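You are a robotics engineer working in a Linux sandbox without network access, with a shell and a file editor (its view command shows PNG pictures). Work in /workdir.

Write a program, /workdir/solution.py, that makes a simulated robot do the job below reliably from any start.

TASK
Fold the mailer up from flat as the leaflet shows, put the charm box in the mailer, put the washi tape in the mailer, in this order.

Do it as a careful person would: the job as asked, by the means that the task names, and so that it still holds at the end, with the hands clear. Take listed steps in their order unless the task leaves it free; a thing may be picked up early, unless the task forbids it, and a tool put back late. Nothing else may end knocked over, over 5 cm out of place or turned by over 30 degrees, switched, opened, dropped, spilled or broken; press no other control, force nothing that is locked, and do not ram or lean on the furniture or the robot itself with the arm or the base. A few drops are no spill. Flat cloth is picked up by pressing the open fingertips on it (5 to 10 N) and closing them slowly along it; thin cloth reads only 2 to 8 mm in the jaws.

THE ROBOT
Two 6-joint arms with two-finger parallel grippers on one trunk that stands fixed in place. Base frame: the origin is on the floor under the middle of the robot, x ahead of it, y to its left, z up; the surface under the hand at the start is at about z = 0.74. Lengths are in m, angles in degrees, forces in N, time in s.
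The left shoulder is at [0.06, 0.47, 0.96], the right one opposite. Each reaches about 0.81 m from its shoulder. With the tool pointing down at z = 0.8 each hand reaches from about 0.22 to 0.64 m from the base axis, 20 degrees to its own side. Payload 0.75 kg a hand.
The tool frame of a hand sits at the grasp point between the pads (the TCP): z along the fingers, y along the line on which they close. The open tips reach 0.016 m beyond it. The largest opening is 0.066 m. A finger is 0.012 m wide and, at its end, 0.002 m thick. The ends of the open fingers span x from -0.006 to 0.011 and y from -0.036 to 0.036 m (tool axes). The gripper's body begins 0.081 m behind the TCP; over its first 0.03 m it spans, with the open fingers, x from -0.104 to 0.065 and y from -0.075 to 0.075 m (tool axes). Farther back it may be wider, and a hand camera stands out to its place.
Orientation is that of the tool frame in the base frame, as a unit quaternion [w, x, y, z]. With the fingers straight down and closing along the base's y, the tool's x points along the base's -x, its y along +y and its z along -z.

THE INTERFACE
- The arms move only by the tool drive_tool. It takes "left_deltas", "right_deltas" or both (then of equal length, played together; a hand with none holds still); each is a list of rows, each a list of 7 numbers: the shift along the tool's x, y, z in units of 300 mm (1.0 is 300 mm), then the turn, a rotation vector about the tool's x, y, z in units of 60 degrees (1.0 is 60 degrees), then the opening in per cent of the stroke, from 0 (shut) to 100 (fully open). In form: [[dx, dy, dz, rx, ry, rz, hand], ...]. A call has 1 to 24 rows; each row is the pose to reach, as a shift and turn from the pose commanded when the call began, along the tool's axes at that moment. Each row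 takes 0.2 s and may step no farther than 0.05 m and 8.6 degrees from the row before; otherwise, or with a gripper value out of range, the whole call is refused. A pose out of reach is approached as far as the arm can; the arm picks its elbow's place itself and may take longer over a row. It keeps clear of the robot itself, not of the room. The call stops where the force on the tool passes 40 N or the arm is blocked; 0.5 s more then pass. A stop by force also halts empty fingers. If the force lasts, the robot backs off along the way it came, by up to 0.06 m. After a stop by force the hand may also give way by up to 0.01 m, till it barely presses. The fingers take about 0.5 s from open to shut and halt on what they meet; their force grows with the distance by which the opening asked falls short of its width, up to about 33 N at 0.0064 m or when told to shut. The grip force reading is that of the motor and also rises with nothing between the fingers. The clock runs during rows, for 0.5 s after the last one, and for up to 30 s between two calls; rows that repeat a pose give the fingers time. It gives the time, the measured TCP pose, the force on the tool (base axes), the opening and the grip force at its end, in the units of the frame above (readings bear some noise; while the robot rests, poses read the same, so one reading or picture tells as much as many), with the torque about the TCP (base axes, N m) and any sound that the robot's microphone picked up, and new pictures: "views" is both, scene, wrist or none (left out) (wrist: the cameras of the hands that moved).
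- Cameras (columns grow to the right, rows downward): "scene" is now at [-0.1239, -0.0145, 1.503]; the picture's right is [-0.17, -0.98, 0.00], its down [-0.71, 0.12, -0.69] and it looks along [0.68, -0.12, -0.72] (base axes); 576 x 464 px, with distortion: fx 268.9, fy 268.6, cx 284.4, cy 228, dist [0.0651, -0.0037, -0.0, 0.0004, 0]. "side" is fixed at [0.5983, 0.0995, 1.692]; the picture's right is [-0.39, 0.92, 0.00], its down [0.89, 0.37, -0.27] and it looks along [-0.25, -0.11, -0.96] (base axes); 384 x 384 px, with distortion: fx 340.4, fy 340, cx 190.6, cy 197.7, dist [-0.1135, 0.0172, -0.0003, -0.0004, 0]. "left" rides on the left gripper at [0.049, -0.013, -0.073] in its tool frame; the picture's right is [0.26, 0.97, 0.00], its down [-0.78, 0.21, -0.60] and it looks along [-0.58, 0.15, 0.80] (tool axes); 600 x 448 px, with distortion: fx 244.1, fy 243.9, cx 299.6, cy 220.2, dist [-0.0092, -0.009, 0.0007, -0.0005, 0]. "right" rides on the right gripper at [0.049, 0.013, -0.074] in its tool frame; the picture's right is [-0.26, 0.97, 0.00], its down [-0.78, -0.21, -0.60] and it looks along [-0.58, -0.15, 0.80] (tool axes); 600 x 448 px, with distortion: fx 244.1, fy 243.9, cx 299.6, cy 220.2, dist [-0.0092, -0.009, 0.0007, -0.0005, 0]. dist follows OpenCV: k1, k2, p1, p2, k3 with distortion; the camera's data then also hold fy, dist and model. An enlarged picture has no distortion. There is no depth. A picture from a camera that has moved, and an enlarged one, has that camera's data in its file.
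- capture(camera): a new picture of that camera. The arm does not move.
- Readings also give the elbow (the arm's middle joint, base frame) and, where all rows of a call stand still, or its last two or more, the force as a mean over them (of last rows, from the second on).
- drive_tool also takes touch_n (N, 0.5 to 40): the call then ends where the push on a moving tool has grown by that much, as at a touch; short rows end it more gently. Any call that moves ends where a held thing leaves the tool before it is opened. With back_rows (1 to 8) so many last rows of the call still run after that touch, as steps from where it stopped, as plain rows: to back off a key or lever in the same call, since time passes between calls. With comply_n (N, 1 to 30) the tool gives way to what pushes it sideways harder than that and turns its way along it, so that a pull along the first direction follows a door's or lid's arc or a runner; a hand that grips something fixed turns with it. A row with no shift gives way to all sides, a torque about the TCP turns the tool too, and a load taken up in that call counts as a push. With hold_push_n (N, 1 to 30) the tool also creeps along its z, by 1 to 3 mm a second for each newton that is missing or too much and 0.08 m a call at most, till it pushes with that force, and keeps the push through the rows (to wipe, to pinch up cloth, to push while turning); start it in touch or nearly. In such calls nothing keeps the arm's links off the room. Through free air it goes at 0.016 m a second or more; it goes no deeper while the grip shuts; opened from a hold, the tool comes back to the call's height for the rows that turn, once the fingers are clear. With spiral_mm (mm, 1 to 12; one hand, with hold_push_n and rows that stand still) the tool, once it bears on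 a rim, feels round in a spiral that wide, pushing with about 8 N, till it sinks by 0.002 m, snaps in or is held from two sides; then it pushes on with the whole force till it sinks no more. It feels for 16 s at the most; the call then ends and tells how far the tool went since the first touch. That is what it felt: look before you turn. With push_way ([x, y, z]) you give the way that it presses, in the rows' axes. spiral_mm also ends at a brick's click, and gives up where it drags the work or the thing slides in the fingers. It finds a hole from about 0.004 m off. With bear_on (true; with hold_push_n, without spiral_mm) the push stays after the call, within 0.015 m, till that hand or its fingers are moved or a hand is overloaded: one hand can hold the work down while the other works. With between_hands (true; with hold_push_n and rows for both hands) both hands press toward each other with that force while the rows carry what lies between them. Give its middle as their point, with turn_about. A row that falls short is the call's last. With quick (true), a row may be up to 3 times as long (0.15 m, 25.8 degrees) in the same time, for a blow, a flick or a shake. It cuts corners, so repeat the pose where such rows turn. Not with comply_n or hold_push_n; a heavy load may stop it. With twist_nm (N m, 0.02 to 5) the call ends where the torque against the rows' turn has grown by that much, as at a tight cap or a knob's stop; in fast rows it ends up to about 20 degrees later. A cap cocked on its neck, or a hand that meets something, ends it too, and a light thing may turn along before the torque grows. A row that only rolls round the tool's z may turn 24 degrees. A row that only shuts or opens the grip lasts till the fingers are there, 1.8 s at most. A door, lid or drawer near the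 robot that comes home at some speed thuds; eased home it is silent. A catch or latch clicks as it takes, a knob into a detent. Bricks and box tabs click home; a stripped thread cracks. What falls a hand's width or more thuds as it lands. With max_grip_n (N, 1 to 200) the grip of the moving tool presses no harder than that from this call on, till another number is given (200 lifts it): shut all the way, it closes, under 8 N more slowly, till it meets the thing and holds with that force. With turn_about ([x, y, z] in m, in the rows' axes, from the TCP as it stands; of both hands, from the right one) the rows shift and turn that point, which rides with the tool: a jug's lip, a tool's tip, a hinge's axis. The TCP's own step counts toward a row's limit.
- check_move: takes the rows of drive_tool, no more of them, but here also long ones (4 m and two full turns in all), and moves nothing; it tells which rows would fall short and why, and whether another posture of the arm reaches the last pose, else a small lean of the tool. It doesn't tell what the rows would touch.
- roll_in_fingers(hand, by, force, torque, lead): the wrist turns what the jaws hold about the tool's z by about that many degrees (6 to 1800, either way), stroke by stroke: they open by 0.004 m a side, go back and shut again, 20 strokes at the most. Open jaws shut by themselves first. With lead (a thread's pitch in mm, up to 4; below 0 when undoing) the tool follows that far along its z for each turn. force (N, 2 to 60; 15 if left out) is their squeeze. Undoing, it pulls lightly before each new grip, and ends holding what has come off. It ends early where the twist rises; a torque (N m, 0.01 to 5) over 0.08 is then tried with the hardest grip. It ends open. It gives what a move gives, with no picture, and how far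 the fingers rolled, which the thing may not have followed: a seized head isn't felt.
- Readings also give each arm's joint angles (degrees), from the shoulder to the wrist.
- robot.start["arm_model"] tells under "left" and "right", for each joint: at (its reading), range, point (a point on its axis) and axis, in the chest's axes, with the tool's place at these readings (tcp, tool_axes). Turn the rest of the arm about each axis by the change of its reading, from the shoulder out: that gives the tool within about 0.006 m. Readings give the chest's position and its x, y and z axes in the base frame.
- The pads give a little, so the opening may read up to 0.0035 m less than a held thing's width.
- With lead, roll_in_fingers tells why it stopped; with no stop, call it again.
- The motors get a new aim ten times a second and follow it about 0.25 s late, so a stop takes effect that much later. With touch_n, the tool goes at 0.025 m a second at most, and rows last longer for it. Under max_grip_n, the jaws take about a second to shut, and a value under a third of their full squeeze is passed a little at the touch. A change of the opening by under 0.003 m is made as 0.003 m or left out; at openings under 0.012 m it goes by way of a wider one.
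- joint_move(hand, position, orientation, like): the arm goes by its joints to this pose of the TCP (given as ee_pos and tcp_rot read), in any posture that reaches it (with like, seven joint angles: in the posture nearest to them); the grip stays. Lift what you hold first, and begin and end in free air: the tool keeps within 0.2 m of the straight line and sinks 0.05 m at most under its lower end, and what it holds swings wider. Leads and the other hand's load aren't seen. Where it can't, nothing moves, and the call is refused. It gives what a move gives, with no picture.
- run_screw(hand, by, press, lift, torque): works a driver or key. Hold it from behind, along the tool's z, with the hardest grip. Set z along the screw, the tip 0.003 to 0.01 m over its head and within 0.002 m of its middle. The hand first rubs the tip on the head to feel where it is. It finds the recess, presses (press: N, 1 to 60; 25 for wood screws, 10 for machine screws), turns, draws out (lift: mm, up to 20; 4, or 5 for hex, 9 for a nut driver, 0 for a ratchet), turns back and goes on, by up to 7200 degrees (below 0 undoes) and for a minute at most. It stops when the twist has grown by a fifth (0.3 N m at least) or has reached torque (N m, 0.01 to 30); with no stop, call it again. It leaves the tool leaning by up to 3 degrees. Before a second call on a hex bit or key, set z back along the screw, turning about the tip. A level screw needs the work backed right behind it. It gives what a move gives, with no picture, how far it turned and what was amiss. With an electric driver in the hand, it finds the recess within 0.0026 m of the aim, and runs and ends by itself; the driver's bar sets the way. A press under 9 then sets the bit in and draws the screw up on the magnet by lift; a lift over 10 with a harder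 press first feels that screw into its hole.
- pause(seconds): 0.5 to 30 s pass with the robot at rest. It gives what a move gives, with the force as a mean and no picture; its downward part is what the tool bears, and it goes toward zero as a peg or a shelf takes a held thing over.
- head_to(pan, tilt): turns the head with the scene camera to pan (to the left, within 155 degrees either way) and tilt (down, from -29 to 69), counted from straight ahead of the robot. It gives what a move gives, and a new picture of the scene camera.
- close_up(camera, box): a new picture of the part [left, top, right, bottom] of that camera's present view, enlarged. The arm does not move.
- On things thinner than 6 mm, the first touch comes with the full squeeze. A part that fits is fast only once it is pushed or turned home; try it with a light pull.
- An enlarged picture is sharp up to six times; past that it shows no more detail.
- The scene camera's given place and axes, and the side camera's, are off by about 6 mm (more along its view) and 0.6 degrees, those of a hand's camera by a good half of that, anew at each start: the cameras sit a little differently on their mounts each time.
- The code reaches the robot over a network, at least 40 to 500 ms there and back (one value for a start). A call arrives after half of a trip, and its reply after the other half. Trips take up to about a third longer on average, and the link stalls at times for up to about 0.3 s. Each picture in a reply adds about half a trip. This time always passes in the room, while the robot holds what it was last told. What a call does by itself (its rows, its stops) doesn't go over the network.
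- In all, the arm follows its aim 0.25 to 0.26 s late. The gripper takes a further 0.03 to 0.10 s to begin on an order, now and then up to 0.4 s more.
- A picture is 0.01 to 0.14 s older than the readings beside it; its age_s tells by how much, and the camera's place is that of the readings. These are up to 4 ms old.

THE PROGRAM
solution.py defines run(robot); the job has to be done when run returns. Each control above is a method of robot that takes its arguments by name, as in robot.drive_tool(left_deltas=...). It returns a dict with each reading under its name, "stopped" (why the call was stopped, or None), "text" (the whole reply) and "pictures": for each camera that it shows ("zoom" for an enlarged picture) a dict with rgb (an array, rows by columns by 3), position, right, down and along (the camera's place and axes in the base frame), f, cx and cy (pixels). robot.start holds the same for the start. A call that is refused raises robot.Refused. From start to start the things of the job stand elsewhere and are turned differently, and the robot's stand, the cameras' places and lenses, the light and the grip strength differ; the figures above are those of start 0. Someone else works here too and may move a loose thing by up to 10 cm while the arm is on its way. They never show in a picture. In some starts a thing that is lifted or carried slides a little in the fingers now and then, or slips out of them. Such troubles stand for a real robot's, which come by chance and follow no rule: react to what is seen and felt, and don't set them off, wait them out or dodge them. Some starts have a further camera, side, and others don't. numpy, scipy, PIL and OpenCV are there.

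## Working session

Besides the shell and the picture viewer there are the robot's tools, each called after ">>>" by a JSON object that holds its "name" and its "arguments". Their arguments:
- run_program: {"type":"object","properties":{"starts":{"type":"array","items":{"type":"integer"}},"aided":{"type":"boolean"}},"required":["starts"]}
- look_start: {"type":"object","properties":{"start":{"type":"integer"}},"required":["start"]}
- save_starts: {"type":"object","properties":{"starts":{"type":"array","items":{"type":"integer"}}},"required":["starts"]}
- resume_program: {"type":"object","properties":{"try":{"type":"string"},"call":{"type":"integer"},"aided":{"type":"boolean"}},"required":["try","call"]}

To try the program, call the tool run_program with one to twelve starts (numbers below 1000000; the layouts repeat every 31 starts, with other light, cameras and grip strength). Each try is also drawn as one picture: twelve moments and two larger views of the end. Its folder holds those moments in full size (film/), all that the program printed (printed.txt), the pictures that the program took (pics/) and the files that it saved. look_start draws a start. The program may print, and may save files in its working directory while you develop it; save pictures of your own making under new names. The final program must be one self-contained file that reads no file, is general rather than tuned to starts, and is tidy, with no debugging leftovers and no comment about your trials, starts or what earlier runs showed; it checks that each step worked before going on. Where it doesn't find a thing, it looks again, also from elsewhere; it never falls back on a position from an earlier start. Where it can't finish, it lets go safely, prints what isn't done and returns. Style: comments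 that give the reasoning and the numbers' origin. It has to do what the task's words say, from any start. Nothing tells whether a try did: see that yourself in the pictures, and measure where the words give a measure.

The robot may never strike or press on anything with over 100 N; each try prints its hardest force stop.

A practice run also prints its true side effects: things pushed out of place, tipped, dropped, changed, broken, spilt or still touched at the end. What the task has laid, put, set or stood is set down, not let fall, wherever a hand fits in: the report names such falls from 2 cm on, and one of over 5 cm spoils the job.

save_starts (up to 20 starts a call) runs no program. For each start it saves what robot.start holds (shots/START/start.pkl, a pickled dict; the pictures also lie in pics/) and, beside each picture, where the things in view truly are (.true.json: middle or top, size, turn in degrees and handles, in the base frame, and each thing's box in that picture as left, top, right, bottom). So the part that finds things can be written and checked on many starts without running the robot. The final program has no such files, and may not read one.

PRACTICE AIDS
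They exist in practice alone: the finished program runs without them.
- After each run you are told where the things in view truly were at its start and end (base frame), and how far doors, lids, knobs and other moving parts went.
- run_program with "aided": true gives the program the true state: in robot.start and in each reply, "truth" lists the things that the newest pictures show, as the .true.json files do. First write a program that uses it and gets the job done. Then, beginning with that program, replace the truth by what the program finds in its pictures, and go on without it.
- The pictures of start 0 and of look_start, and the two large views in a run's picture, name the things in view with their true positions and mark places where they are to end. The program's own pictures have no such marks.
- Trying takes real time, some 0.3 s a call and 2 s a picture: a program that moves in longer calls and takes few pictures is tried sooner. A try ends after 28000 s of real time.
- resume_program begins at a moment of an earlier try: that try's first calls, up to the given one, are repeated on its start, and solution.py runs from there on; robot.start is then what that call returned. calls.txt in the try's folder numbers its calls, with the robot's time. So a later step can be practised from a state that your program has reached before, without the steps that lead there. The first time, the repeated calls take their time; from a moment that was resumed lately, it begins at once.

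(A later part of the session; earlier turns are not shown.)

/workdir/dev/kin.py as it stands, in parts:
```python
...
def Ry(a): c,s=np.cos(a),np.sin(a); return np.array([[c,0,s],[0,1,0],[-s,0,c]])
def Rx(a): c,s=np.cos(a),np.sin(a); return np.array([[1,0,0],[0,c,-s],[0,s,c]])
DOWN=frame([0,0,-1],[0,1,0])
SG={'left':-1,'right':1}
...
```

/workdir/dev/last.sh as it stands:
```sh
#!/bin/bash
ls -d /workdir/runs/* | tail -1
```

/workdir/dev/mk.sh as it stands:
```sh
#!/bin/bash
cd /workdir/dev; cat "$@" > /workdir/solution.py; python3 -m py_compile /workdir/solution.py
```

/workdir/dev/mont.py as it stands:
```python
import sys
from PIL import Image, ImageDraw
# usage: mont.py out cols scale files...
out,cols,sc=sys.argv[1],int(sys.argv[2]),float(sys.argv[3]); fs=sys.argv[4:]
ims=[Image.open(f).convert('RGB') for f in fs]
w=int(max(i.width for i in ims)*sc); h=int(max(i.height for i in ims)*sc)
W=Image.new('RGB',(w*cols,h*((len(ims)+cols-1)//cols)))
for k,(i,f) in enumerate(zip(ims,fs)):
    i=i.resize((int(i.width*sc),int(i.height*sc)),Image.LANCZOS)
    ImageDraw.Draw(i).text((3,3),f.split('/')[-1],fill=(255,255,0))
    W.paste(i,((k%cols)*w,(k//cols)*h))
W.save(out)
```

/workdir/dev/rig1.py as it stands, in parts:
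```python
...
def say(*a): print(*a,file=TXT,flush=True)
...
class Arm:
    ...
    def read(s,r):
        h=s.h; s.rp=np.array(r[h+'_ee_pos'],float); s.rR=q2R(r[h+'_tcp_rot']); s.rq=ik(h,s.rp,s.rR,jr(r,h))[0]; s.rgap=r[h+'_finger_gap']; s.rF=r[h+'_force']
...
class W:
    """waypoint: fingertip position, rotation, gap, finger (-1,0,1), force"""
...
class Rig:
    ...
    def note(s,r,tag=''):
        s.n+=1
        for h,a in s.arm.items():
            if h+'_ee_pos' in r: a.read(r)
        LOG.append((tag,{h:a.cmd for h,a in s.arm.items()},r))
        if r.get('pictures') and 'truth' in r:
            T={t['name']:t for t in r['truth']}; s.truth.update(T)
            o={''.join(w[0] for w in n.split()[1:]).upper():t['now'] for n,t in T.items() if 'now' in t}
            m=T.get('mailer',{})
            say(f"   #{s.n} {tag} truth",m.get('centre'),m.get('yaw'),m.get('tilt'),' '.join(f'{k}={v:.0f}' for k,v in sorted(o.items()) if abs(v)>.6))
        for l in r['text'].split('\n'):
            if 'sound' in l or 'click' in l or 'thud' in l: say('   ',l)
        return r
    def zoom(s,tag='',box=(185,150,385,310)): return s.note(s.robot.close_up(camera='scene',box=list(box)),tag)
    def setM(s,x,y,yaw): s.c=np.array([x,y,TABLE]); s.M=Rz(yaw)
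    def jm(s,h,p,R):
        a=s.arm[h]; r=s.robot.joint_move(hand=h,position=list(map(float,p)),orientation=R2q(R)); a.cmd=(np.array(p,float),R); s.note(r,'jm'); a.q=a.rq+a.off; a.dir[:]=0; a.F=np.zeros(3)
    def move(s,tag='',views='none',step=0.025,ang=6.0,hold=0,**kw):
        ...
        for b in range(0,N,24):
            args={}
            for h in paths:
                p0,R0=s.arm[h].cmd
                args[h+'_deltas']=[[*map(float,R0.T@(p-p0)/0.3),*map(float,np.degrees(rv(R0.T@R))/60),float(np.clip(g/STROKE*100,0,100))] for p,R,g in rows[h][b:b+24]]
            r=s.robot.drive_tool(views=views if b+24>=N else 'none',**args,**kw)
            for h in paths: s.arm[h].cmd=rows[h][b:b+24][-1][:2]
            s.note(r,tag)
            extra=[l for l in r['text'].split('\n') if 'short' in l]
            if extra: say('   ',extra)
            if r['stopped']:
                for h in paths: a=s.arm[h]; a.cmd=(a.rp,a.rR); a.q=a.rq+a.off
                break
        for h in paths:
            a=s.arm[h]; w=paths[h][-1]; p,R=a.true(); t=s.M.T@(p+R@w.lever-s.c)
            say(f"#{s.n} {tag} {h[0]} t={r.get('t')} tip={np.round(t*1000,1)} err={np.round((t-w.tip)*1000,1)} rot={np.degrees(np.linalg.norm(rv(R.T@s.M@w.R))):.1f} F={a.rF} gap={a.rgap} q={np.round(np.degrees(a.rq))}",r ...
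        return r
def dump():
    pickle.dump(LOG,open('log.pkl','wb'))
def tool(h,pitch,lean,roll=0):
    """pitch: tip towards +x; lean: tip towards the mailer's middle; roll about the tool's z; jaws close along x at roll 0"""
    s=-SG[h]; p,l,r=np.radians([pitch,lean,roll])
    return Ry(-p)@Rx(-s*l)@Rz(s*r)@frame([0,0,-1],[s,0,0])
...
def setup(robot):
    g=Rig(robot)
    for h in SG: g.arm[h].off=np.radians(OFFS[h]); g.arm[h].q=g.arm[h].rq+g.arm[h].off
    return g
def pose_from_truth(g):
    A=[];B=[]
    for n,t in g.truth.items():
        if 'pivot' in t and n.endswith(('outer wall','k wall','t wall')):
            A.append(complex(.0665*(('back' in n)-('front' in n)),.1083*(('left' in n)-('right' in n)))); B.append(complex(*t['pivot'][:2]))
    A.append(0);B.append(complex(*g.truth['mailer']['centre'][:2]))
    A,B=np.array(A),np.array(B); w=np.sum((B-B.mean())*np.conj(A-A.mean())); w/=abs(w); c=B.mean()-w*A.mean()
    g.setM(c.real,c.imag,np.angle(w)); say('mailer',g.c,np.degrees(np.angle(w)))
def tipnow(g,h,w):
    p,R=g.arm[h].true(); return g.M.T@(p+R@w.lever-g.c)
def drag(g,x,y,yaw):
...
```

View /tmp/m.png

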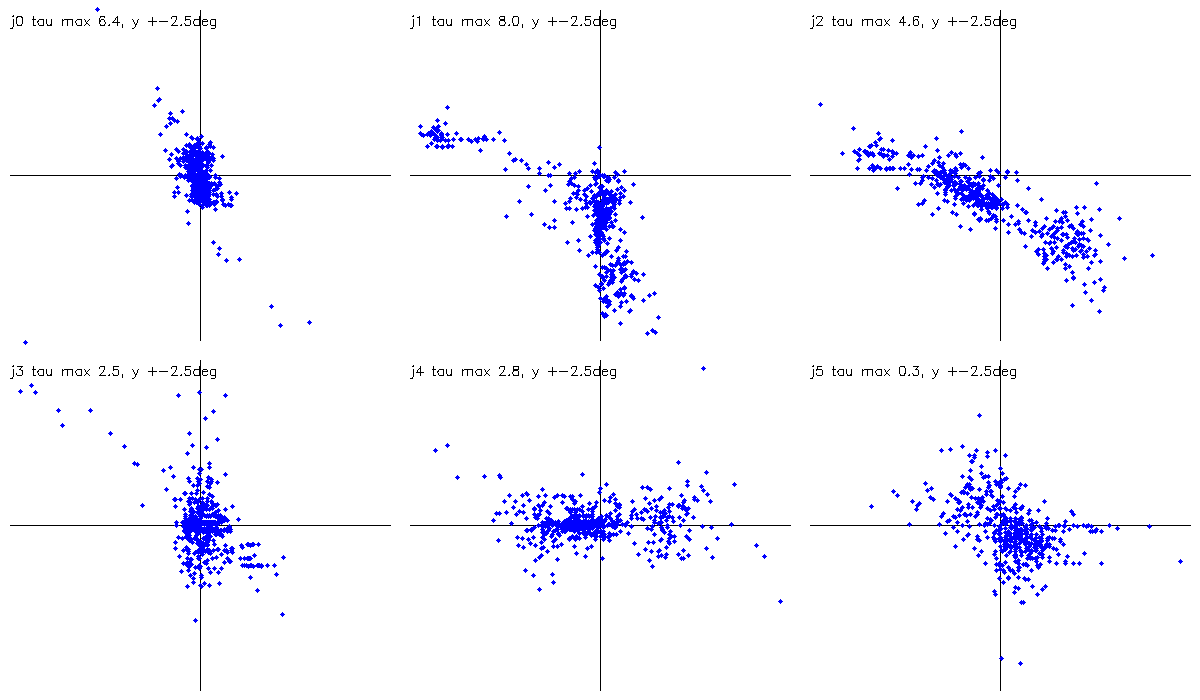

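```bash
cd /workdir/dev; python3 - <<'EOF'
s=open('rig1.py').read()
s=s.replace("""            extra=[l for l in r['text'].split('\\n') if 'short' in l]
            if extra: say('   ',extra)
            if r['stopped']:""","""            extra=[l for l in r['text'].split('\\n') if 'short' in l]
            if extra: say('   ',extra)
            if r['stopped'] or extra:""")
s=s.replace("T={t['name']:t for t in r['truth']}; s.truth.update(T)","T={t['name']:t for t in r['truth']}; s.truth=T")
s=s.replace("def zoom(s,tag='',box=(185,150,385,310))","def zoom(s,tag='',box=(175,140,395,316))")
s=s.replace("""F={a.rF} gap={a.rgap} q={np.round(np.degrees(a.rq))}\"""","""F={a.rF} gap={a.rgap*1000:.0f} q1={np.degrees(a.rq[1]):.0f} q4={np.degrees(a.rq[4]):.0f}\"""")
s=s.replace("np.round(t*1000,1)} err={np.round((t-w.tip)*1000,1)","np.round(t*1000).astype(int)} err={np.round((t-w.tip)*1000).astype(int)")
s+='''
def ty(h,lean,pitch=10):
    """jaws along y, tip leaning to the middle"""
    s=-SG[h]
    return Rx(-s*np.radians(lean))@Ry(-np.radians(pitch))@DOWN
def wz(g,h,tag,box=(150,150,450,400)):
    return g.note(g.robot.close_up(camera=h,box=list(box)),tag)
def look(g,tag=''):
    g.zoom(tag); pose_from_truth(g)
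OTHER={'left':'right','right':'left'}
'''
open('rig2.py','w').write(s)
EOF
cat > e6.py <<'EOF'
def wall(g,side,h,pitch,lean,y0,xh,yh):
    """side -1 front, +1 back"""
    o=OTHER[h]; s=-SG[h]
    Ro=tool(o,10,30); H=lambda z,F=0:W([xh,yh,z],Ro,0,0,(0,0,-F))
    R=tool(h,pitch,lean); fing=int(np.sign(R[0,1]*side)); L=.0615
    P=lambda d,z,gap=STROKE,F=(0,0),y=y0:W([side*(.0665+d),y,z],R,gap,fing,(side*F[0],0,F[1]))
    g.move('above',**{o:[H(.09)],h:[P(L+.012,.09)]})
    g.move('down',**{o:[H(.025),H(.005),H(.005,14)],h:[P(L+.012,.025),P(L+.012,.003),P(L+.012,.002,F=(0,-1))]},step=.012)
    g.move('push',**{h:[P(L-.002,.002,F=(0,-1)),P(L-.002,.002,F=(-9,-1))]},step=.005,views='wrist')
    def arc(a,r=L-.002,N=9):
        c,n=np.cos(np.radians(a)),np.sin(np.radians(a)); return P(r*c,.003+r*n,F=(-N*c-2*n,-N*n+2*c))
    for A in((4,8),(14,20),(28,35),(42,50)):
        g.move('lift',**{h:[arc(a) for a in A]},step=.005,views='wrist')
    g.move('rel',**{h:[arc(45,N=0),arc(40,L+.015,0)]},step=.008,views='wrist')
    pp=np.radians(4-side*pitch)
    def under(a,d=.015,gap=.04):
        t=np.radians(a); e=L*np.array([np.cos(t),np.sin(t)])+.0015*np.array([np.sin(t),1-np.cos(t)])
        f=np.array([np.sin(pp),np.cos(pp)]) if t<np.pi/2-pp else np.array([np.cos(t),np.sin(t)])
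        p=e-d*f; return P(*p,gap,y=y0)
    g.move('under',**{h:[P(L+.012,.012),under(28,gap=STROKE)]},step=.01,views='wrist')
    g.move('fold',**{h:[under(a) for a in range(35,76,10)]},step=.01,views='wrist')
    g.move('fold',**{h:[under(a) for a in (85,95,105)]},step=.01,views='wrist')
    g.move('fold',**{h:[under(a) for a in (110,)]},step=.01,views='wrist')
    g.move('back',**{h:[under(80)]},step=.01,views='wrist')
    g.move('up',**{h:[P(.012,.1,.04)],o:[H(.005)]},step=.02)
    g.move('up',**{o:[H(.1)]},step=.03)
    g.move('away',**{k:[W([0,-SG[k]*.2,.12],tool(k,10,20))] for k in SG},step=.04)
    look(g)
def run(robot):
    g=setup(robot)
    g.note(robot.head_to(pan=0,tilt=55))
    for h in SG: g.jm(h,[0.40,-0.26*SG[h],.90],tool(h,10,20))
    look(g)
    drag(g,.425,0.01,0)
    g.move('away',**{k:[W([0,-SG[k]*.2,.12],tool(k,10,20))] for k in SG},step=.04)
    look(g)
    wall(g,-1,'left',15,25,.03,.035,-.02)
    wall(g,1,'left',-8,38,.05,-.025,0)
    dump()
EOF
./mk.sh kin.py rig2.py e6.py
```

```text
(no output)
```

>>> {"name": "run_program", "arguments": {"starts": [2], "aided": true}}

```text
start 2: the program ran to its end; ended at 89 s after 47 calls; force stops 0; side effects: none; picture: runs/013_start2/film.png
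truly, at the start (base frame, m): mailer middle [0.482, -0.019, 0.741], turned -91.0 degrees; charm box middle [0.616, 0.357, 0.753], turned 58.0 degrees; mailer inside top [0.486, -0.019, 0.743], turned -91.0 degrees; washi tape middle [0.471, -0.331, 0.75], turned 118.0 degrees; mailer right front ear middle [0.382, -0.151, 0.741], turned to 0.0 degrees (shut 90.0, open 0.0); mailer right outer wall middle [0.479, -0.159, 0.741], turned to 0.0 degrees (shut 90.0, open 0.0); mailer right wall top middle [0.478, -0.193, 0.741], turned to 0.0 degrees (shut 90.0, open 0.0); mailer front wall middle [0.384, -0.016, 0.741], turned to 0.0 degrees (shut 90.0, open 0.0); mailer right inner wall middle [0.477, -0.228, 0.741], turned to 0.0 degrees (shut 90.0, open 0.0); mailer right back ear middle [0.576, -0.156, 0.741], turned to 0.0 degrees (shut 90.0, open 0.0); sequin pot middle [0.58, -0.33, 0.759], turned -90.0 degrees; mailer left front ear middle [0.389, 0.119, 0.741], turned to 0.0 degrees (shut 90.0, open 0.0); mailer back wall middle [0.581, -0.021, 0.741], turned to 0.0 degrees (shut 90.0, open 0.0)
truly, at the end (base frame, m): mailer middle [0.438, 0.013, 0.741], turned -86.0 degrees; charm box middle [0.616, 0.357, 0.753], turned 58.0 degrees; mailer inside top [0.442, 0.014, 0.743], turned -86.0 degrees; washi tape middle [0.471, -0.331, 0.75], turned 118.0 degrees; mailer left inner wall middle [0.422, 0.222, 0.742], turned to -0.0 degrees (shut 90.0, open 0.0); mailer right inner wall middle [0.453, -0.195, 0.742], turned to 0.0 degrees (shut 90.0, open 0.0); mailer left wall top middle [0.425, 0.188, 0.742], turned to 0.1 degrees (shut 90.0, open 0.0); mailer right wall top middle [0.451, -0.161, 0.742], turned to 0.1 degrees (shut 90.0, open 0.0); mailer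 left outer wall middle [0.427, 0.153, 0.742], turned to 0.2 degrees (shut 90.0, open 0.0); mailer right outer wall middle [0.448, -0.126, 0.742], turned to 0.0 degrees (shut 90.0, open 0.0); mailer left back ear middle [0.524, 0.155, 0.742], turned to 0.3 degrees (shut 90.0, open 0.0); mailer right front ear middle [0.351, -0.128, 0.742], turned to 0.0 degrees (shut 90.0, open 0.0); mailer left front ear middle [0.331, 0.141, 0.742], turned to 0.3 degrees (shut 90.0, open 0.0); mailer right back ear middle [0.544, -0.114, 0.742], turned to 0.0 degrees (shut 90.0, open 0.0); sequin pot middle [0.58, -0.33, 0.759], turned -90.0 degrees; mailer back wall middle [0.536, 0.02, 0.742], turned to 0.0 degrees (shut 90.0, open 0.0)
truly, parts that move: mailer right front ear turns from 90 (shut) to 0 (open) degrees: 0 at the start, 0 to 0 on the way, 0 at the end; mailer right outer wall turns from 90 (shut) to 0 (open) degrees: 0 at the start, 0 to 0.3 on the way, 0 at the end; mailer right wall top turns from 90 (shut) to 0 (open) degrees: 0 at the start, 0 to 0.2 on the way, 0.1 at the end; mailer front wall turns from 90 (shut) to 0 (open) degrees: 0 at the start, 0 to 5.1 on the way, 0.3 at the end; mailer right inner wall turns from 90 (shut) to 0 (open) degrees: 0 at the start, 0 to 0 on the way, 0 at the end; mailer right back ear turns from 90 (shut) to 0 (open) degrees: 0 at the start, 0 to 0 on the way, 0 at the end; mailer left front ear turns from 90 (shut) to 0 (open) degrees: 0 at the start, 0 to 0.3 on the way, 0.3 at the end; mailer back wall turns from 90 (shut) to 0 (open) degrees: 0 at the start, 0 to 10.6 on the way, 0 at the end
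```

```bash
cd /workdir; d=$(dev/last.sh); tail -n +14 $d/log.txt; ls $d/pics | grep png | tr '\n' ' '
```

```text
#9 rel r t=16.0 tip=[   0 -151    6] err=[ 0 -1  0] rot=0.7 F=[2.6, 2.2, -3.2] gap=0 q1=34 q4=21 
#10 up l t=17.3 tip=[ -1 152  39] err=[-1  2 -1] rot=0.3 F=[3.1, -2.0, -3.5] gap=0 q1=29 q4=29 
#10 up r t=17.3 tip=[  -1 -152   38] err=[-1 -2 -2] rot=0.5 F=[1.3, -0.4, -2.6] gap=0 q1=30 q4=25 
   #11  truth [0.438, 0.003, 0.742] -89.0 0 
mailer [0.4384 0.0026 0.74  ] 0.3096311326022754
#12 away l t=19.4 tip=[ -3 201 120] err=[-3  1  0] rot=0.3 F=[-0.4, -0.2, -3.7] gap=0 q1=17 q4=41 
#12 away r t=19.4 tip=[  -1 -201  123] err=[-1 -1  3] rot=0.2 F=[5.5, 3.7, -0.6] gap=0 q1=17 q4=38 
   #13  truth [0.438, 0.003, 0.742] -89.0 0 
mailer [0.4384 0.0026 0.74  ] 0.3025102964155927
#14 above l t=22.8 tip=[-142   30   90] err=[-2  0  0] rot=0.1 F=[-3.5, 3.6, 0.6] gap=66 q1=24 q4=25 
#14 above r t=22.8 tip=[ 35 -21  90] err=[ 0 -1  0] rot=0.4 F=[-6.1, -5.7, 0.7] gap=0 q1=41 q4=38 
#15 down l t=26.2 tip=[-142   30    8] err=[-2  0  6] rot=0.4 F=[-6.9, 14.2, 20.5] gap=66 q1=34 q4=13 
#15 down r t=26.2 tip=[ 35 -19   6] err=[0 1 1] rot=1.7 F=[-0.8, -1.5, 17.8] gap=0 q1=50 q4=29 
   #16 push truth [0.439, 0.003, 0.741] -89.0 0 
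#16 push l t=28.3 tip=[-127   23    8] err=[-1 -7  6] rot=1.7 F=[-11.9, 6.4, 8.3] gap=66 q1=36 q4=13 
   #17 lift truth [0.444, 0.003, 0.741] -91.0 0 FW=5
#17 lift l t=30.0 tip=[-122   26   13] err=[ 4 -4  2] rot=1.7 F=[-6.8, -1.1, -6.0] gap=66 q1=35 q4=14 
   #18 lift truth [0.445, 0.003, 0.741] -92.0 0 
#18 lift l t=31.9 tip=[-96  36  27] err=[27  6  4] rot=3.4 F=[-0.8, 0.1, -3.8] gap=66 q1=33 q4=15 
   #19 lift truth [0.445, 0.003, 0.741] -92.0 0 
#19 lift l t=33.8 tip=[-95  38  36] err=[20  8 -1] rot=2.2 F=[-0.9, 0.7, -2.1] gap=66 q1=33 q4=18 
   #20 lift truth [0.445, 0.003, 0.741] -92.0 0 
#20 lift l t=35.7 tip=[-91  41  43] err=[14 11 -6] rot=1.2 F=[-0.8, -0.4, -4.5] gap=66 q1=32 q4=21 
   #21 rel truth [0.445, 0.003, 0.741] -92.0 0 
#21 rel l t=37.9 tip=[-119   30   54] err=[7 0 2] rot=1.1 F=[4.8, -5.0, -2.6] gap=66 q1=29 q4=20 
   #22 under truth [0.445, 0.003, 0.741] -92.0 0 
#22 under l t=40.7 tip=[-117   31   15] err=[0 1 0] rot=0.2 F=[-5.1, 4.1, 2.0] gap=66 q1=35 q4=17 
   #23 fold truth [0.445, 0.003, 0.741] -92.0 0 
#23 fold l t=43.3 tip=[-81  30  45] err=[-1  0 -1] rot=0.3 F=[-4.0, 3.0, 2.2] gap=40 q1=33 q4=22 
   #24 fold truth [0.445, 0.003, 0.741] -92.0 0 
#24 fold l t=45.0 tip=[-59  29  46] err=[-3 -1 -1] rot=0.2 F=[-5.1, 4.5, 1.1] gap=40 q1=35 q4=25 
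   #25 fold truth [0.445, 0.003, 0.741] -92.0 0 
#25 fold l t=46.3 tip=[-54  30  46] err=[-2  0  0] rot=0.2 F=[-5.5, 3.5, 1.2] gap=40 q1=36 q4=25 
   #26 back truth [0.445, 0.003, 0.741] -92.0 0 
#26 back l t=48.0 tip=[-77  30  46] err=[-1  0 -1] rot=0.1 F=[4.5, -5.2, -3.1] gap=40 q1=34 q4=23 
#27 up l t=49.9 tip=[-78  31  99] err=[ 0  1 -1] rot=0.4 F=[0.5, 0.2, -3.4] gap=40 q1=27 q4=31 
#27 up r t=49.9 tip=[ 38 -20   7] err=[3 0 2] rot=0.4 F=[-4.5, -6.1, 2.3] gap=0 q1=50 q4=29 
#28 up r t=51.6 tip=[ 36 -19  98] err=[ 1  1 -2] rot=0.1 F=[-0.3, -1.6, -3.3] gap=0 q1=41 q4=39 
#29 away l t=53.7 tip=[  3 200 118] err=[ 3  0 -2] rot=0.2 F=[4.2, -0.8, -2.1] gap=0 q1=18 q4=41 
#29 away r t=53.7 tip=[   0 -201  118] err=[ 0 -1 -2] rot=0.4 F=[4.0, 2.4, -1.8] gap=0 q1=17 q4=37 
   #30  truth [0.445, 0.003, 0.741] -92.0 0 
mailer [0.4449 0.0033 0.74  ] -1.564039345500705
#31 above l t=57.0 tip=[139  49  90] err=[-1 -1  0] rot=0.2 F=[-10.9, 4.1, 2.6] gap=66 q1=65 q4=77 
#31 above r t=57.0 tip=[-27  -3  92] err=[-2 -3  2] rot=0.2 F=[-4.1, -5.9, 1.4] gap=0 q1=36 q4=31 
UNREACHABLE down left [ 27.  73.  30.  44.  70. -74.]
#32 down l t=60.3 tip=[149  45  35] err=[ 9 -5 33] rot=3.1 F=[-11.3, 5.5, 1.3] gap=66 q1=70 q4=70 
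#32 down r t=60.3 tip=[-25   1   6] err=[0 1 1] rot=1.4 F=[-0.6, -2.4, 19.9] gap=0 q1=46 q4=22 
UNREACHABLE push left [ 27.  69.  35.  44.  68. -76.]
   #33 push truth [0.443, 0.006, 0.741] -90.0 0 
#33 push l t=62.4 tip=[131  57   9] err=[5 7 7] rot=0.4 F=[11.9, 0.3, 0.1] gap=66 q1=68 q4=67 
   #34 lift truth [0.441, 0.007, 0.741] -89.0 0 BW=1
#34 lift l t=64.1 tip=[128  61  11] err=[ 2 11 -1] rot=1.7 F=[19.7, -2.4, -4.5] gap=66 q1=67 q4=68 
   #35 lift truth [0.439, 0.009, 0.741] -88.0 0 BW=6
#35 lift l t=66.0 tip=[124  64  15] err=[ 2 14 -8] rot=1.7 F=[18.1, -3.1, -5.2] gap=66 q1=65 q4=68 
   #36 lift truth [0.436, 0.011, 0.741] -87.0 0 BW=11
#36 lift l t=67.9 tip=[118  70  21] err=[  2  20 -16] rot=2.4 F=[20.4, -3.3, -5.6] gap=66 q1=63 q4=67 
   #37 lift truth [0.434, 0.012, 0.741] -86.0 0 
#37 lift l t=69.8 tip=[74 39 25] err=[-31 -11 -24] rot=5.8 F=[10.9, -6.9, -3.0] gap=66 q1=59 q4=66 
   #38 rel truth [0.434, 0.012, 0.741] -86.0 0 
#38 rel l t=72.1 tip=[122  44  57] err=[-4 -6  4] rot=0.9 F=[-11.1, 5.3, 2.2] gap=66 q1=62 q4=69 
UNREACHABLE under left [ 27.  71.  30.  44.  71. -73.]
   #39 under truth [0.434, 0.012, 0.741] -86.0 0 
#39 under l t=74.8 tip=[119  48  12] err=[ 1 -2 -2] rot=0.1 F=[11.6, -5.5, -3.3] gap=66 q1=65 q4=65 
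   #40 fold truth [0.434, 0.012, 0.741] -86.0 0 
#40 fold l t=78.0 tip=[81 50 44] err=[ 0  0 -1] rot=0.2 F=[9.8, -4.3, -2.7] gap=40 q1=56 q4=62 
   #41 fold truth [0.434, 0.012, 0.741] -86.0 0 
#41 fold l t=79.6 tip=[57 51 45] err=[ 1  1 -2] rot=0.2 F=[7.8, -4.2, -3.5] gap=40 q1=51 q4=57 
   #42 fold truth [0.434, 0.012, 0.741] -86.0 0 
#42 fold l t=81.0 tip=[54 51 44] err=[ 2  1 -2] rot=0.2 F=[8.7, -3.9, -3.7] gap=40 q1=51 q4=57 
   #43 back truth [0.435, 0.012, 0.741] -86.0 0 
#43 back l t=82.7 tip=[77 50 48] err=[0 0 1] rot=0.3 F=[-8.9, 4.0, 1.4] gap=40 q1=55 q4=61 
#44 up l t=84.5 tip=[79 49 97] err=[ 0 -1 -3] rot=0.3 F=[-0.2, -1.2, -3.4] gap=40 q1=51 q4=66 
#44 up r t=84.5 tip=[-30   7   7] err=[-5  7  2] rot=0.9 F=[-5.0, -3.5, 3.8] gap=0 q1=46 q4=22 
#45 up r t=86.3 tip=[-28   4 101] err=[-3  4  1] rot=0.5 F=[-0.7, -0.2, -3.7] gap=0 q1=36 q4=33 
#46 away l t=88.5 tip=[  1 202 120] err=[1 2 0] rot=0.2 F=[5.3, -2.7, -1.5] gap=0 q1=19 q4=43 
#46 away r t=88.5 tip=[   0 -202  122] err=[ 0 -2  2] rot=0.4 F=[3.7, 3.9, -2.3] gap=0 q1=17 q4=37 
   #47  truth [0.438, 0.013, 0.741] -86.0 0 
mailer [0.4379 0.013  0.74  ] 4.248228485334043
000_left.png 000_right.png 000_scene.png 000_side.png 001_scene.png 005_zoom.png 013_zoom.png 016_zoom.png 020_left.png 022_left.png 023_left.png 024_left.png 026_left.png 027_left.png 028_left.png 030_left.png 031_left.png 032_left.png 034_left.png 039_zoom.png 043_left.png 045_left.png 046_left.png 047_left.png 049_left.png 050_left.png 051_left.png 053_left.png 054_left.png 055_left.png 057_left.png 062_zoom.png 
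```

```bash
cd /workdir; d=$(dev/last.sh)/pics; python3 dev/mont.py /tmp/m.png 3 0.8 $d/020_left.png $d/022_left.png $d/023_left.png $d/043_left.png $d/046_left.png $d/047_left.png
```

```text
(no output)
```

View /tmp/m.png

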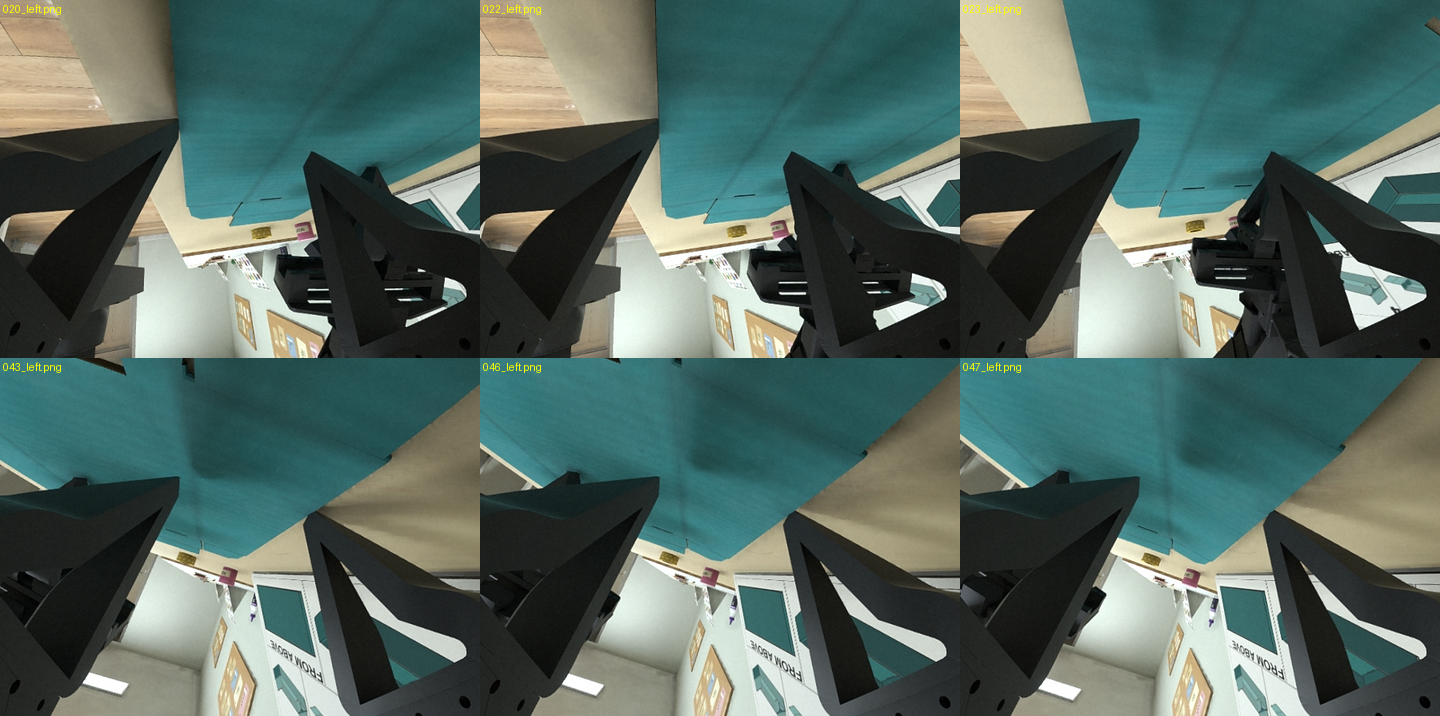

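```bash
cd /workdir/dev; cat > e7.py <<'EOF'
def away(g):
    g.move('away',**{k:[W([0,-SG[k]*.2,.14],tool(k,10,20))] for k in SG},step=.04)
    look(g)
def wall(g,side,h,pitch,lean,y0,xh,yh,N=14):
    """side -1 front, +1 back"""
    o=OTHER[h]; s=-SG[h]
    Ro=tool(o,10,30); H=lambda z,F=0,Fx=0,Fy=0:W([xh,yh,z],Ro,0,0,(Fx,Fy,-F))
    R=tool(h,pitch,lean); fing=int(np.sign(R[0,1]*side)); L=.0615
    P=lambda d,z,gap=STROKE,F=(0,0),y=y0:W([side*(.0665+d),y,z],R,gap,fing,(side*F[0],F[2] if len(F)>2 else 0,F[1]))
    g.move('above',**{o:[H(.09)],h:[P(L+.012,.09)]})
    g.move('down',**{o:[H(.025),H(.005),H(.005,8)],h:[P(L+.012,.025),P(L+.012,.008),P(L+.012,.003)]},step=.012)
    z0=tipnow(g,h,P(0,0))[2]
    k=(yh-y0)/abs(xh-side*.128)*.7
    g.move('push',**{h:[P(L,z0-.001),P(L,z0-.001,F=(-N,0,N*k))],o:[H(.005,18),H(.005,18,side*N*.4,-N*k*.4)]},step=.005)
    def arc(a,N=N):
        c,n=np.cos(np.radians(a)),np.sin(np.radians(a)); return P(L*c,z0+L*n,F=(-N*c,4.5*c*c-.5*N*n*n,N*k))
    g.move('lift',**{h:[arc(a) for a in (5,20,35,48)]},step=.02,views='wrist')
    g.move('rel',**{h:[arc(45,N=0),P(L,.055)],o:[H(.005,14)]*2},step=.012,views='wrist')
    pp=np.radians(4-side*pitch)
    def under(a,d=.015,gap=.04):
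        t=np.radians(a); e=L*np.array([np.cos(t),np.sin(t)])+.0015*np.array([np.sin(t),1-np.cos(t)])
        f=np.array([np.sin(pp),np.cos(pp)]) if t<np.pi/2-pp else np.array([np.cos(t),np.sin(t)])
        p=e-d*f+[0,z0-.002]; return P(*p,gap,y=y0)
    g.move('under',**{h:[P(L+.008,z0+.012),under(28,gap=STROKE)]},step=.01,views='wrist')
    g.move('fold',**{h:[under(a) for a in (35,45,55)]},step=.01,views='wrist')
    g.move('fold',**{h:[under(a) for a in (65,75,85,95)]},step=.01,views='wrist')
    g.move('fold',**{h:[under(a) for a in (105,)]},step=.01,views='wrist')
    g.move('fold',**{h:[under(a) for a in (115,)]},step=.01,views='wrist')
    g.move('back',**{h:[under(75)]},step=.01,views='wrist')
    g.move('up',**{h:[P(.015,.1,.04)],o:[H(.005)]},step=.02)
    g.move('up',**{o:[H(.1)]},step=.03)
    away(g)
def run(robot):
    g=setup(robot)
    g.note(robot.head_to(pan=0,tilt=55))
    for h in SG: g.jm(h,[0.40,-0.26*SG[h],.90],tool(h,10,20))
    look(g)
    drag(g,.42,0.0,np.radians(24))
    away(g)
    wall(g,-1,'right',15,20,-.04,.035,.0)
    wall(g,1,'left',-15,25,.05,-.015,0)
    dump()
EOF
./mk.sh kin.py rig2.py e7.py
```

```text
(no output)
```

>>> {"name": "run_program", "arguments": {"starts": [2], "aided": true}}

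```text
start 2: the program ran to its end; ended at 83 s after 43 calls; force stops 1, the hardest at 40 N; side effects: none; picture: runs/014_start2/film.png
truly, at the start (base frame, m): mailer middle [0.482, -0.019, 0.741], turned -91.0 degrees; charm box middle [0.616, 0.357, 0.753], turned 58.0 degrees; mailer inside top [0.486, -0.019, 0.743], turned -91.0 degrees; washi tape middle [0.471, -0.331, 0.75], turned 118.0 degrees; mailer right front ear middle [0.382, -0.151, 0.741], turned to 0.0 degrees (shut 90.0, open 0.0); mailer right outer wall middle [0.479, -0.159, 0.741], turned to 0.0 degrees (shut 90.0, open 0.0); mailer right wall top middle [0.478, -0.193, 0.741], turned to 0.0 degrees (shut 90.0, open 0.0); mailer front wall middle [0.384, -0.016, 0.741], turned to 0.0 degrees (shut 90.0, open 0.0); mailer right inner wall middle [0.477, -0.228, 0.741], turned to 0.0 degrees (shut 90.0, open 0.0); mailer right back ear middle [0.576, -0.156, 0.741], turned to 0.0 degrees (shut 90.0, open 0.0); sequin pot middle [0.58, -0.33, 0.759], turned -90.0 degrees; mailer left front ear middle [0.389, 0.119, 0.741], turned to 0.0 degrees (shut 90.0, open 0.0); mailer back wall middle [0.581, -0.021, 0.741], turned to 0.0 degrees (shut 90.0, open 0.0)
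truly, at the end (base frame, m): mailer middle [0.447, 0.004, 0.741], turned -71.0 degrees; charm box middle [0.616, 0.357, 0.753], turned 58.0 degrees; mailer inside top [0.451, 0.005, 0.743], turned -71.0 degrees; washi tape middle [0.471, -0.331, 0.75], turned 118.0 degrees; mailer right inner wall middle [0.515, -0.194, 0.742], turned to -0.1 degrees (shut 90.0, open 0.0); mailer right wall top middle [0.504, -0.161, 0.742], turned to -0.0 degrees (shut 90.0, open 0.0); mailer right outer wall middle [0.493, -0.128, 0.742], turned to 0.2 degrees (shut 90.0, open 0.0); mailer left inner wall middle [0.379, 0.202, 0.742], turned to -0.0 degrees (shut 90.0, open 0.0); mailer left wall top middle [0.39, 0.169, 0.742], turned to 0.1 degrees (shut 90.0, open 0.0); mailer right front ear middle [0.399, -0.155, 0.742], turned to 0.2 degrees (shut 90.0, open 0.0); mailer right back ear middle [0.582, -0.092, 0.742], turned to 0.6 degrees (shut 90.0, open 0.0); mailer left outer wall middle [0.401, 0.136, 0.742], turned to 0.5 degrees (shut 90.0, open 0.0); sequin pot middle [0.58, -0.33, 0.759], turned -90.0 degrees; mailer left back ear middle [0.495, 0.163, 0.742], turned to 0.3 degrees (shut 90.0, open 0.0); mailer left front ear middle [0.312, 0.1, 0.742], turned to 0.3 degrees (shut 90.0, open 0.0); mailer front wall middle [0.354, -0.028, 0.742], turned to 0.1 degrees (shut 90.0, open 0.0)
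truly, parts that move: mailer right front ear turns from 90 (shut) to 0 (open) degrees: 0 at the start, 0 to 0.2 on the way, 0.2 at the end; mailer right outer wall turns from 90 (shut) to 0 (open) degrees: 0 at the start, 0 to 0.2 on the way, 0.2 at the end; mailer right wall top turns from 90 (shut) to 0 (open) degrees: 0 at the start, 0 to 0.3 on the way, -0 at the end; mailer front wall turns from 90 (shut) to 0 (open) degrees: 0 at the start, 0 to 0.1 on the way, 0.1 at the end; mailer right inner wall turns from 90 (shut) to 0 (open) degrees: 0 at the start, -0.2 to 0 on the way, -0.1 at the end; mailer right back ear turns from 90 (shut) to 0 (open) degrees: 0 at the start, 0 to 0.6 on the way, 0.6 at the end; mailer left front ear turns from 90 (shut) to 0 (open) degrees: 0 at the start, 0 to 0.4 on the way, 0.3 at the end; mailer back wall turns from 90 (shut) to 0 (open) degrees: 0 at the start, 0 to 0.5 on the way, 0.5 at the end
```

```bash
cd /workdir; d=$(dev/last.sh); tail -n +18 $d/log.txt; ls $d/pics | grep png | tr '\n' ' '
```

```text
mailer [ 0.4344 -0.001   0.74  ] 18.094476517729476
#12 away l t=20.6 tip=[ -2 200 142] err=[-2  0  2] rot=0.7 F=[0.6, -1.5, -2.9] gap=0 q1=6 q4=35 
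#12 away r t=20.6 tip=[  -1 -200  143] err=[-1  0  3] rot=0.5 F=[0.3, 0.3, -2.1] gap=0 q1=27 q4=55 
   #13  truth [0.434, -0.001, 0.742] -72.0 0 
mailer [ 0.4343 -0.0011  0.74  ] 18.05744823825034
#14 above l t=23.9 tip=[34  2 91] err=[-1  2  1] rot=1.0 F=[-6.1, 4.0, 0.5] gap=0 q1=39 q4=33 
#14 above r t=23.9 tip=[-140  -42   89] err=[ 0 -2 -1] rot=0.2 F=[2.6, 2.7, -0.9] gap=66 q1=21 q4=28 
#15 down l t=26.9 tip=[36 -1 11] err=[ 1 -1  6] rot=0.4 F=[-3.9, 6.0, 16.4] gap=0 q1=49 q4=24 
#15 down r t=26.9 tip=[-141  -40    2] err=[-1  0 -1] rot=0.1 F=[0.0, -2.0, 5.1] gap=66 q1=32 q4=16 
#16 push l t=29.2 tip=[38  1 11] err=[3 1 6] rot=0.5 F=[5.2, 4.7, 23.8] gap=0 q1=49 q4=25 
#16 push r t=29.2 tip=[-124  -37    2] err=[4 3 1] rot=1.3 F=[-18.6, -14.1, 8.8] gap=66 q1=34 q4=16 
   #17 lift truth [0.444, 0.002, 0.741] -71.0 0 
#17 lift r t=30.7 tip=[-116  -38   11] err=[ -8   2 -37] rot=2.7 F=[0.4, 0.9, 2.0] gap=66 q1=33 q4=16 stopped in row 4 (left hand): the force on the tool passed its limit at 40 N (the readings are from after the stop); the commanded pose is now the measured one
   #18 rel truth [0.444, 0.002, 0.741] -71.0 0 
#18 rel l t=33.1 tip=[58  4 14] err=[23  4  9] rot=1.8 F=[1.1, -1.8, -2.7] gap=0 q1=49 q4=24 
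#18 rel r t=33.1 tip=[-127  -38   57] err=[1 2 2] rot=1.1 F=[3.7, 4.6, -3.0] gap=66 q1=26 q4=25 
   #19 under truth [0.444, 0.002, 0.741] -71.0 0 
#19 under r t=35.8 tip=[-118  -36   16] err=[-1  4  1] rot=0.8 F=[-3.9, -3.3, 1.8] gap=66 q1=33 q4=21 
   #20 fold truth [0.444, 0.002, 0.741] -71.0 0 
#20 fold r t=37.9 tip=[-101  -36   39] err=[-3  4  2] rot=0.8 F=[-1.3, -1.1, -3.6] gap=40 q1=31 q4=24 
   #21 fold truth [0.444, 0.002, 0.741] -71.0 0 
#21 fold r t=39.9 tip=[-67 -37  50] err=[-3  3  2] rot=1.2 F=[-5.0, -4.6, 1.6] gap=40 q1=34 q4=29 
   #22 fold truth [0.444, 0.002, 0.741] -71.0 0 
#22 fold r t=41.2 tip=[-58 -36  49] err=[-2  4  2] rot=1.1 F=[-4.8, -4.8, 0.5] gap=40 q1=35 q4=31 
   #23 fold truth [0.444, 0.002, 0.741] -71.0 0 
#23 fold r t=42.6 tip=[-50 -36  47] err=[-2  4  2] rot=0.9 F=[-5.0, -5.0, 1.8] gap=40 q1=37 q4=31 
   #24 back truth [0.444, 0.002, 0.741] -71.0 0 
#24 back r t=44.5 tip=[-81 -36  47] err=[-1  4  1] rot=0.8 F=[4.4, 4.6, -3.5] gap=40 q1=32 q4=27 
#25 up l t=46.4 tip=[ 68 -11  47] err=[ 33 -11  42] rot=6.3 F=[0.2, 0.0, -3.9] gap=0 q1=47 q4=22 
#25 up r t=46.4 tip=[-84 -36 102] err=[-2  4  2] rot=0.9 F=[-0.5, 0.0, -2.1] gap=40 q1=26 q4=35 
#26 up l t=48.1 tip=[ 65  -2 157] err=[30 -2 57] rot=7.9 F=[-0.3, -0.1, -2.9] gap=0 q1=34 q4=32 
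#27 away l t=50.2 tip=[ 24 198 171] err=[24 -2 31] rot=8.1 F=[3.7, -4.5, -0.9] gap=0 q1=3 q4=30 
#27 away r t=50.2 tip=[   0 -197  139] err=[ 0  3 -1] rot=0.7 F=[-5.8, -1.1, 0.0] gap=0 q1=27 q4=54 
   #28  truth [0.444, 0.002, 0.741] -71.0 0 
mailer [0.444  0.0024 0.74  ] 18.835095154189073
#29 above l t=53.5 tip=[171  53 150] err=[31  3 60] rot=8.3 F=[-10.2, 3.9, -0.3] gap=66 q1=47 q4=68 
#29 above r t=53.5 tip=[-21   3  94] err=[-6  3  4] rot=0.9 F=[-4.9, -6.6, 2.5] gap=0 q1=40 q4=45 
#30 down l t=56.4 tip=[179  45  63] err=[39 -5 60] rot=8.0 F=[-9.3, 4.2, 2.0] gap=66 q1=56 q4=61 
#30 down r t=56.4 tip=[-18   5   6] err=[-3  5  1] rot=1.8 F=[-5.6, -6.2, 13.1] gap=0 q1=50 q4=37 
#31 push l t=60.6 tip=[ 94  18 123] err=[-34 -32  62] rot=8.7 F=[-1.8, 1.2, -0.6] gap=66 q1=47 q4=67 
#31 push r t=60.6 tip=[-15   5   6] err=[0 5 1] rot=3.7 F=[-10.7, -8.8, 22.8] gap=0 q1=51 q4=37 
   #32 lift truth [0.447, 0.004, 0.741] -71.0 0 
#32 lift l t=62.6 tip=[ 93  29 163] err=[-15 -21  55] rot=8.0 F=[9.5, -5.3, 0.1] gap=66 q1=41 q4=67 
   #33 rel truth [0.447, 0.004, 0.741] -71.0 0 
#33 rel l t=65.3 tip=[160  46 114] err=[32 -4 59] rot=8.4 F=[-9.2, 3.1, 0.9] gap=66 q1=48 q4=63 
#33 rel r t=65.3 tip=[-15   6   6] err=[0 6 1] rot=3.6 F=[4.2, 4.8, 15.4] gap=0 q1=51 q4=37 
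   #34 under truth [0.447, 0.004, 0.741] -71.0 0 
#34 under l t=67.5 tip=[149  48 133] err=[32 -2 57] rot=8.1 F=[9.7, -4.4, -1.0] gap=66 q1=45 q4=63 
   #35 fold truth [0.447, 0.004, 0.741] -71.0 0 
#35 fold l t=69.6 tip=[130  51 153] err=[32  1 56] rot=8.1 F=[9.4, -4.8, -1.0] gap=40 q1=42 q4=64 
   #36 fold truth [0.447, 0.004, 0.741] -71.0 0 
#36 fold l t=71.7 tip=[ 94  51 164] err=[30  1 56] rot=8.1 F=[8.9, -5.3, -1.5] gap=40 q1=36 q4=60 
   #37 fold truth [0.447, 0.004, 0.741] -71.0 0 
#37 fold l t=73.0 tip=[ 87  50 161] err=[31  0 53] rot=8.2 F=[8.4, -5.0, -0.7] gap=40 q1=36 q4=59 
   #38 fold truth [0.447, 0.004, 0.741] -71.0 0 
#38 fold l t=74.2 tip=[ 79  50 158] err=[31  0 53] rot=8.1 F=[8.7, -5.1, -1.3] gap=40 q1=35 q4=58 
   #39 back truth [0.447, 0.004, 0.741] -71.0 0 
#39 back l t=76.2 tip=[111  52 163] err=[31  2 56] rot=8.2 F=[-7.9, 3.9, -0.2] gap=40 q1=38 q4=62 
#40 up l t=78.1 tip=[114  50 159] err=[32  0 59] rot=8.5 F=[-4.4, 2.3, 1.2] gap=40 q1=39 q4=62 
#40 up r t=78.1 tip=[-15   6   7] err=[0 6 2] rot=1.3 F=[-2.1, -2.9, 1.3] gap=0 q1=50 q4=37 
#41 up r t=79.8 tip=[-18   6 104] err=[-3  6  4] rot=0.9 F=[0.9, 0.2, -2.8] gap=0 q1=40 q4=46 
#42 away l t=81.9 tip=[ 25 202 175] err=[25  2 35] rot=8.3 F=[4.1, -2.0, -1.4] gap=0 q1=3 q4=31 
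#42 away r t=81.9 tip=[  -2 -199  141] err=[-2  1  1] rot=0.6 F=[1.7, 1.1, -2.8] gap=0 q1=30 q4=57 
   #43  truth [0.447, 0.004, 0.741] -71.0 0 
mailer [0.447  0.0039 0.74  ] 18.977731651377233
000_left.png 000_right.png 000_scene.png 000_side.png 001_scene.png 005_zoom.png 014_zoom.png 016_zoom.png 022_right.png 023_left.png 023_right.png 024_right.png 026_right.png 027_right.png 028_right.png 030_right.png 031_right.png 036_zoom.png 042_left.png 043_left.png 043_right.png 044_left.png 046_left.png 047_left.png 048_left.png 050_left.png 051_left.png 056_zoom.png 
```

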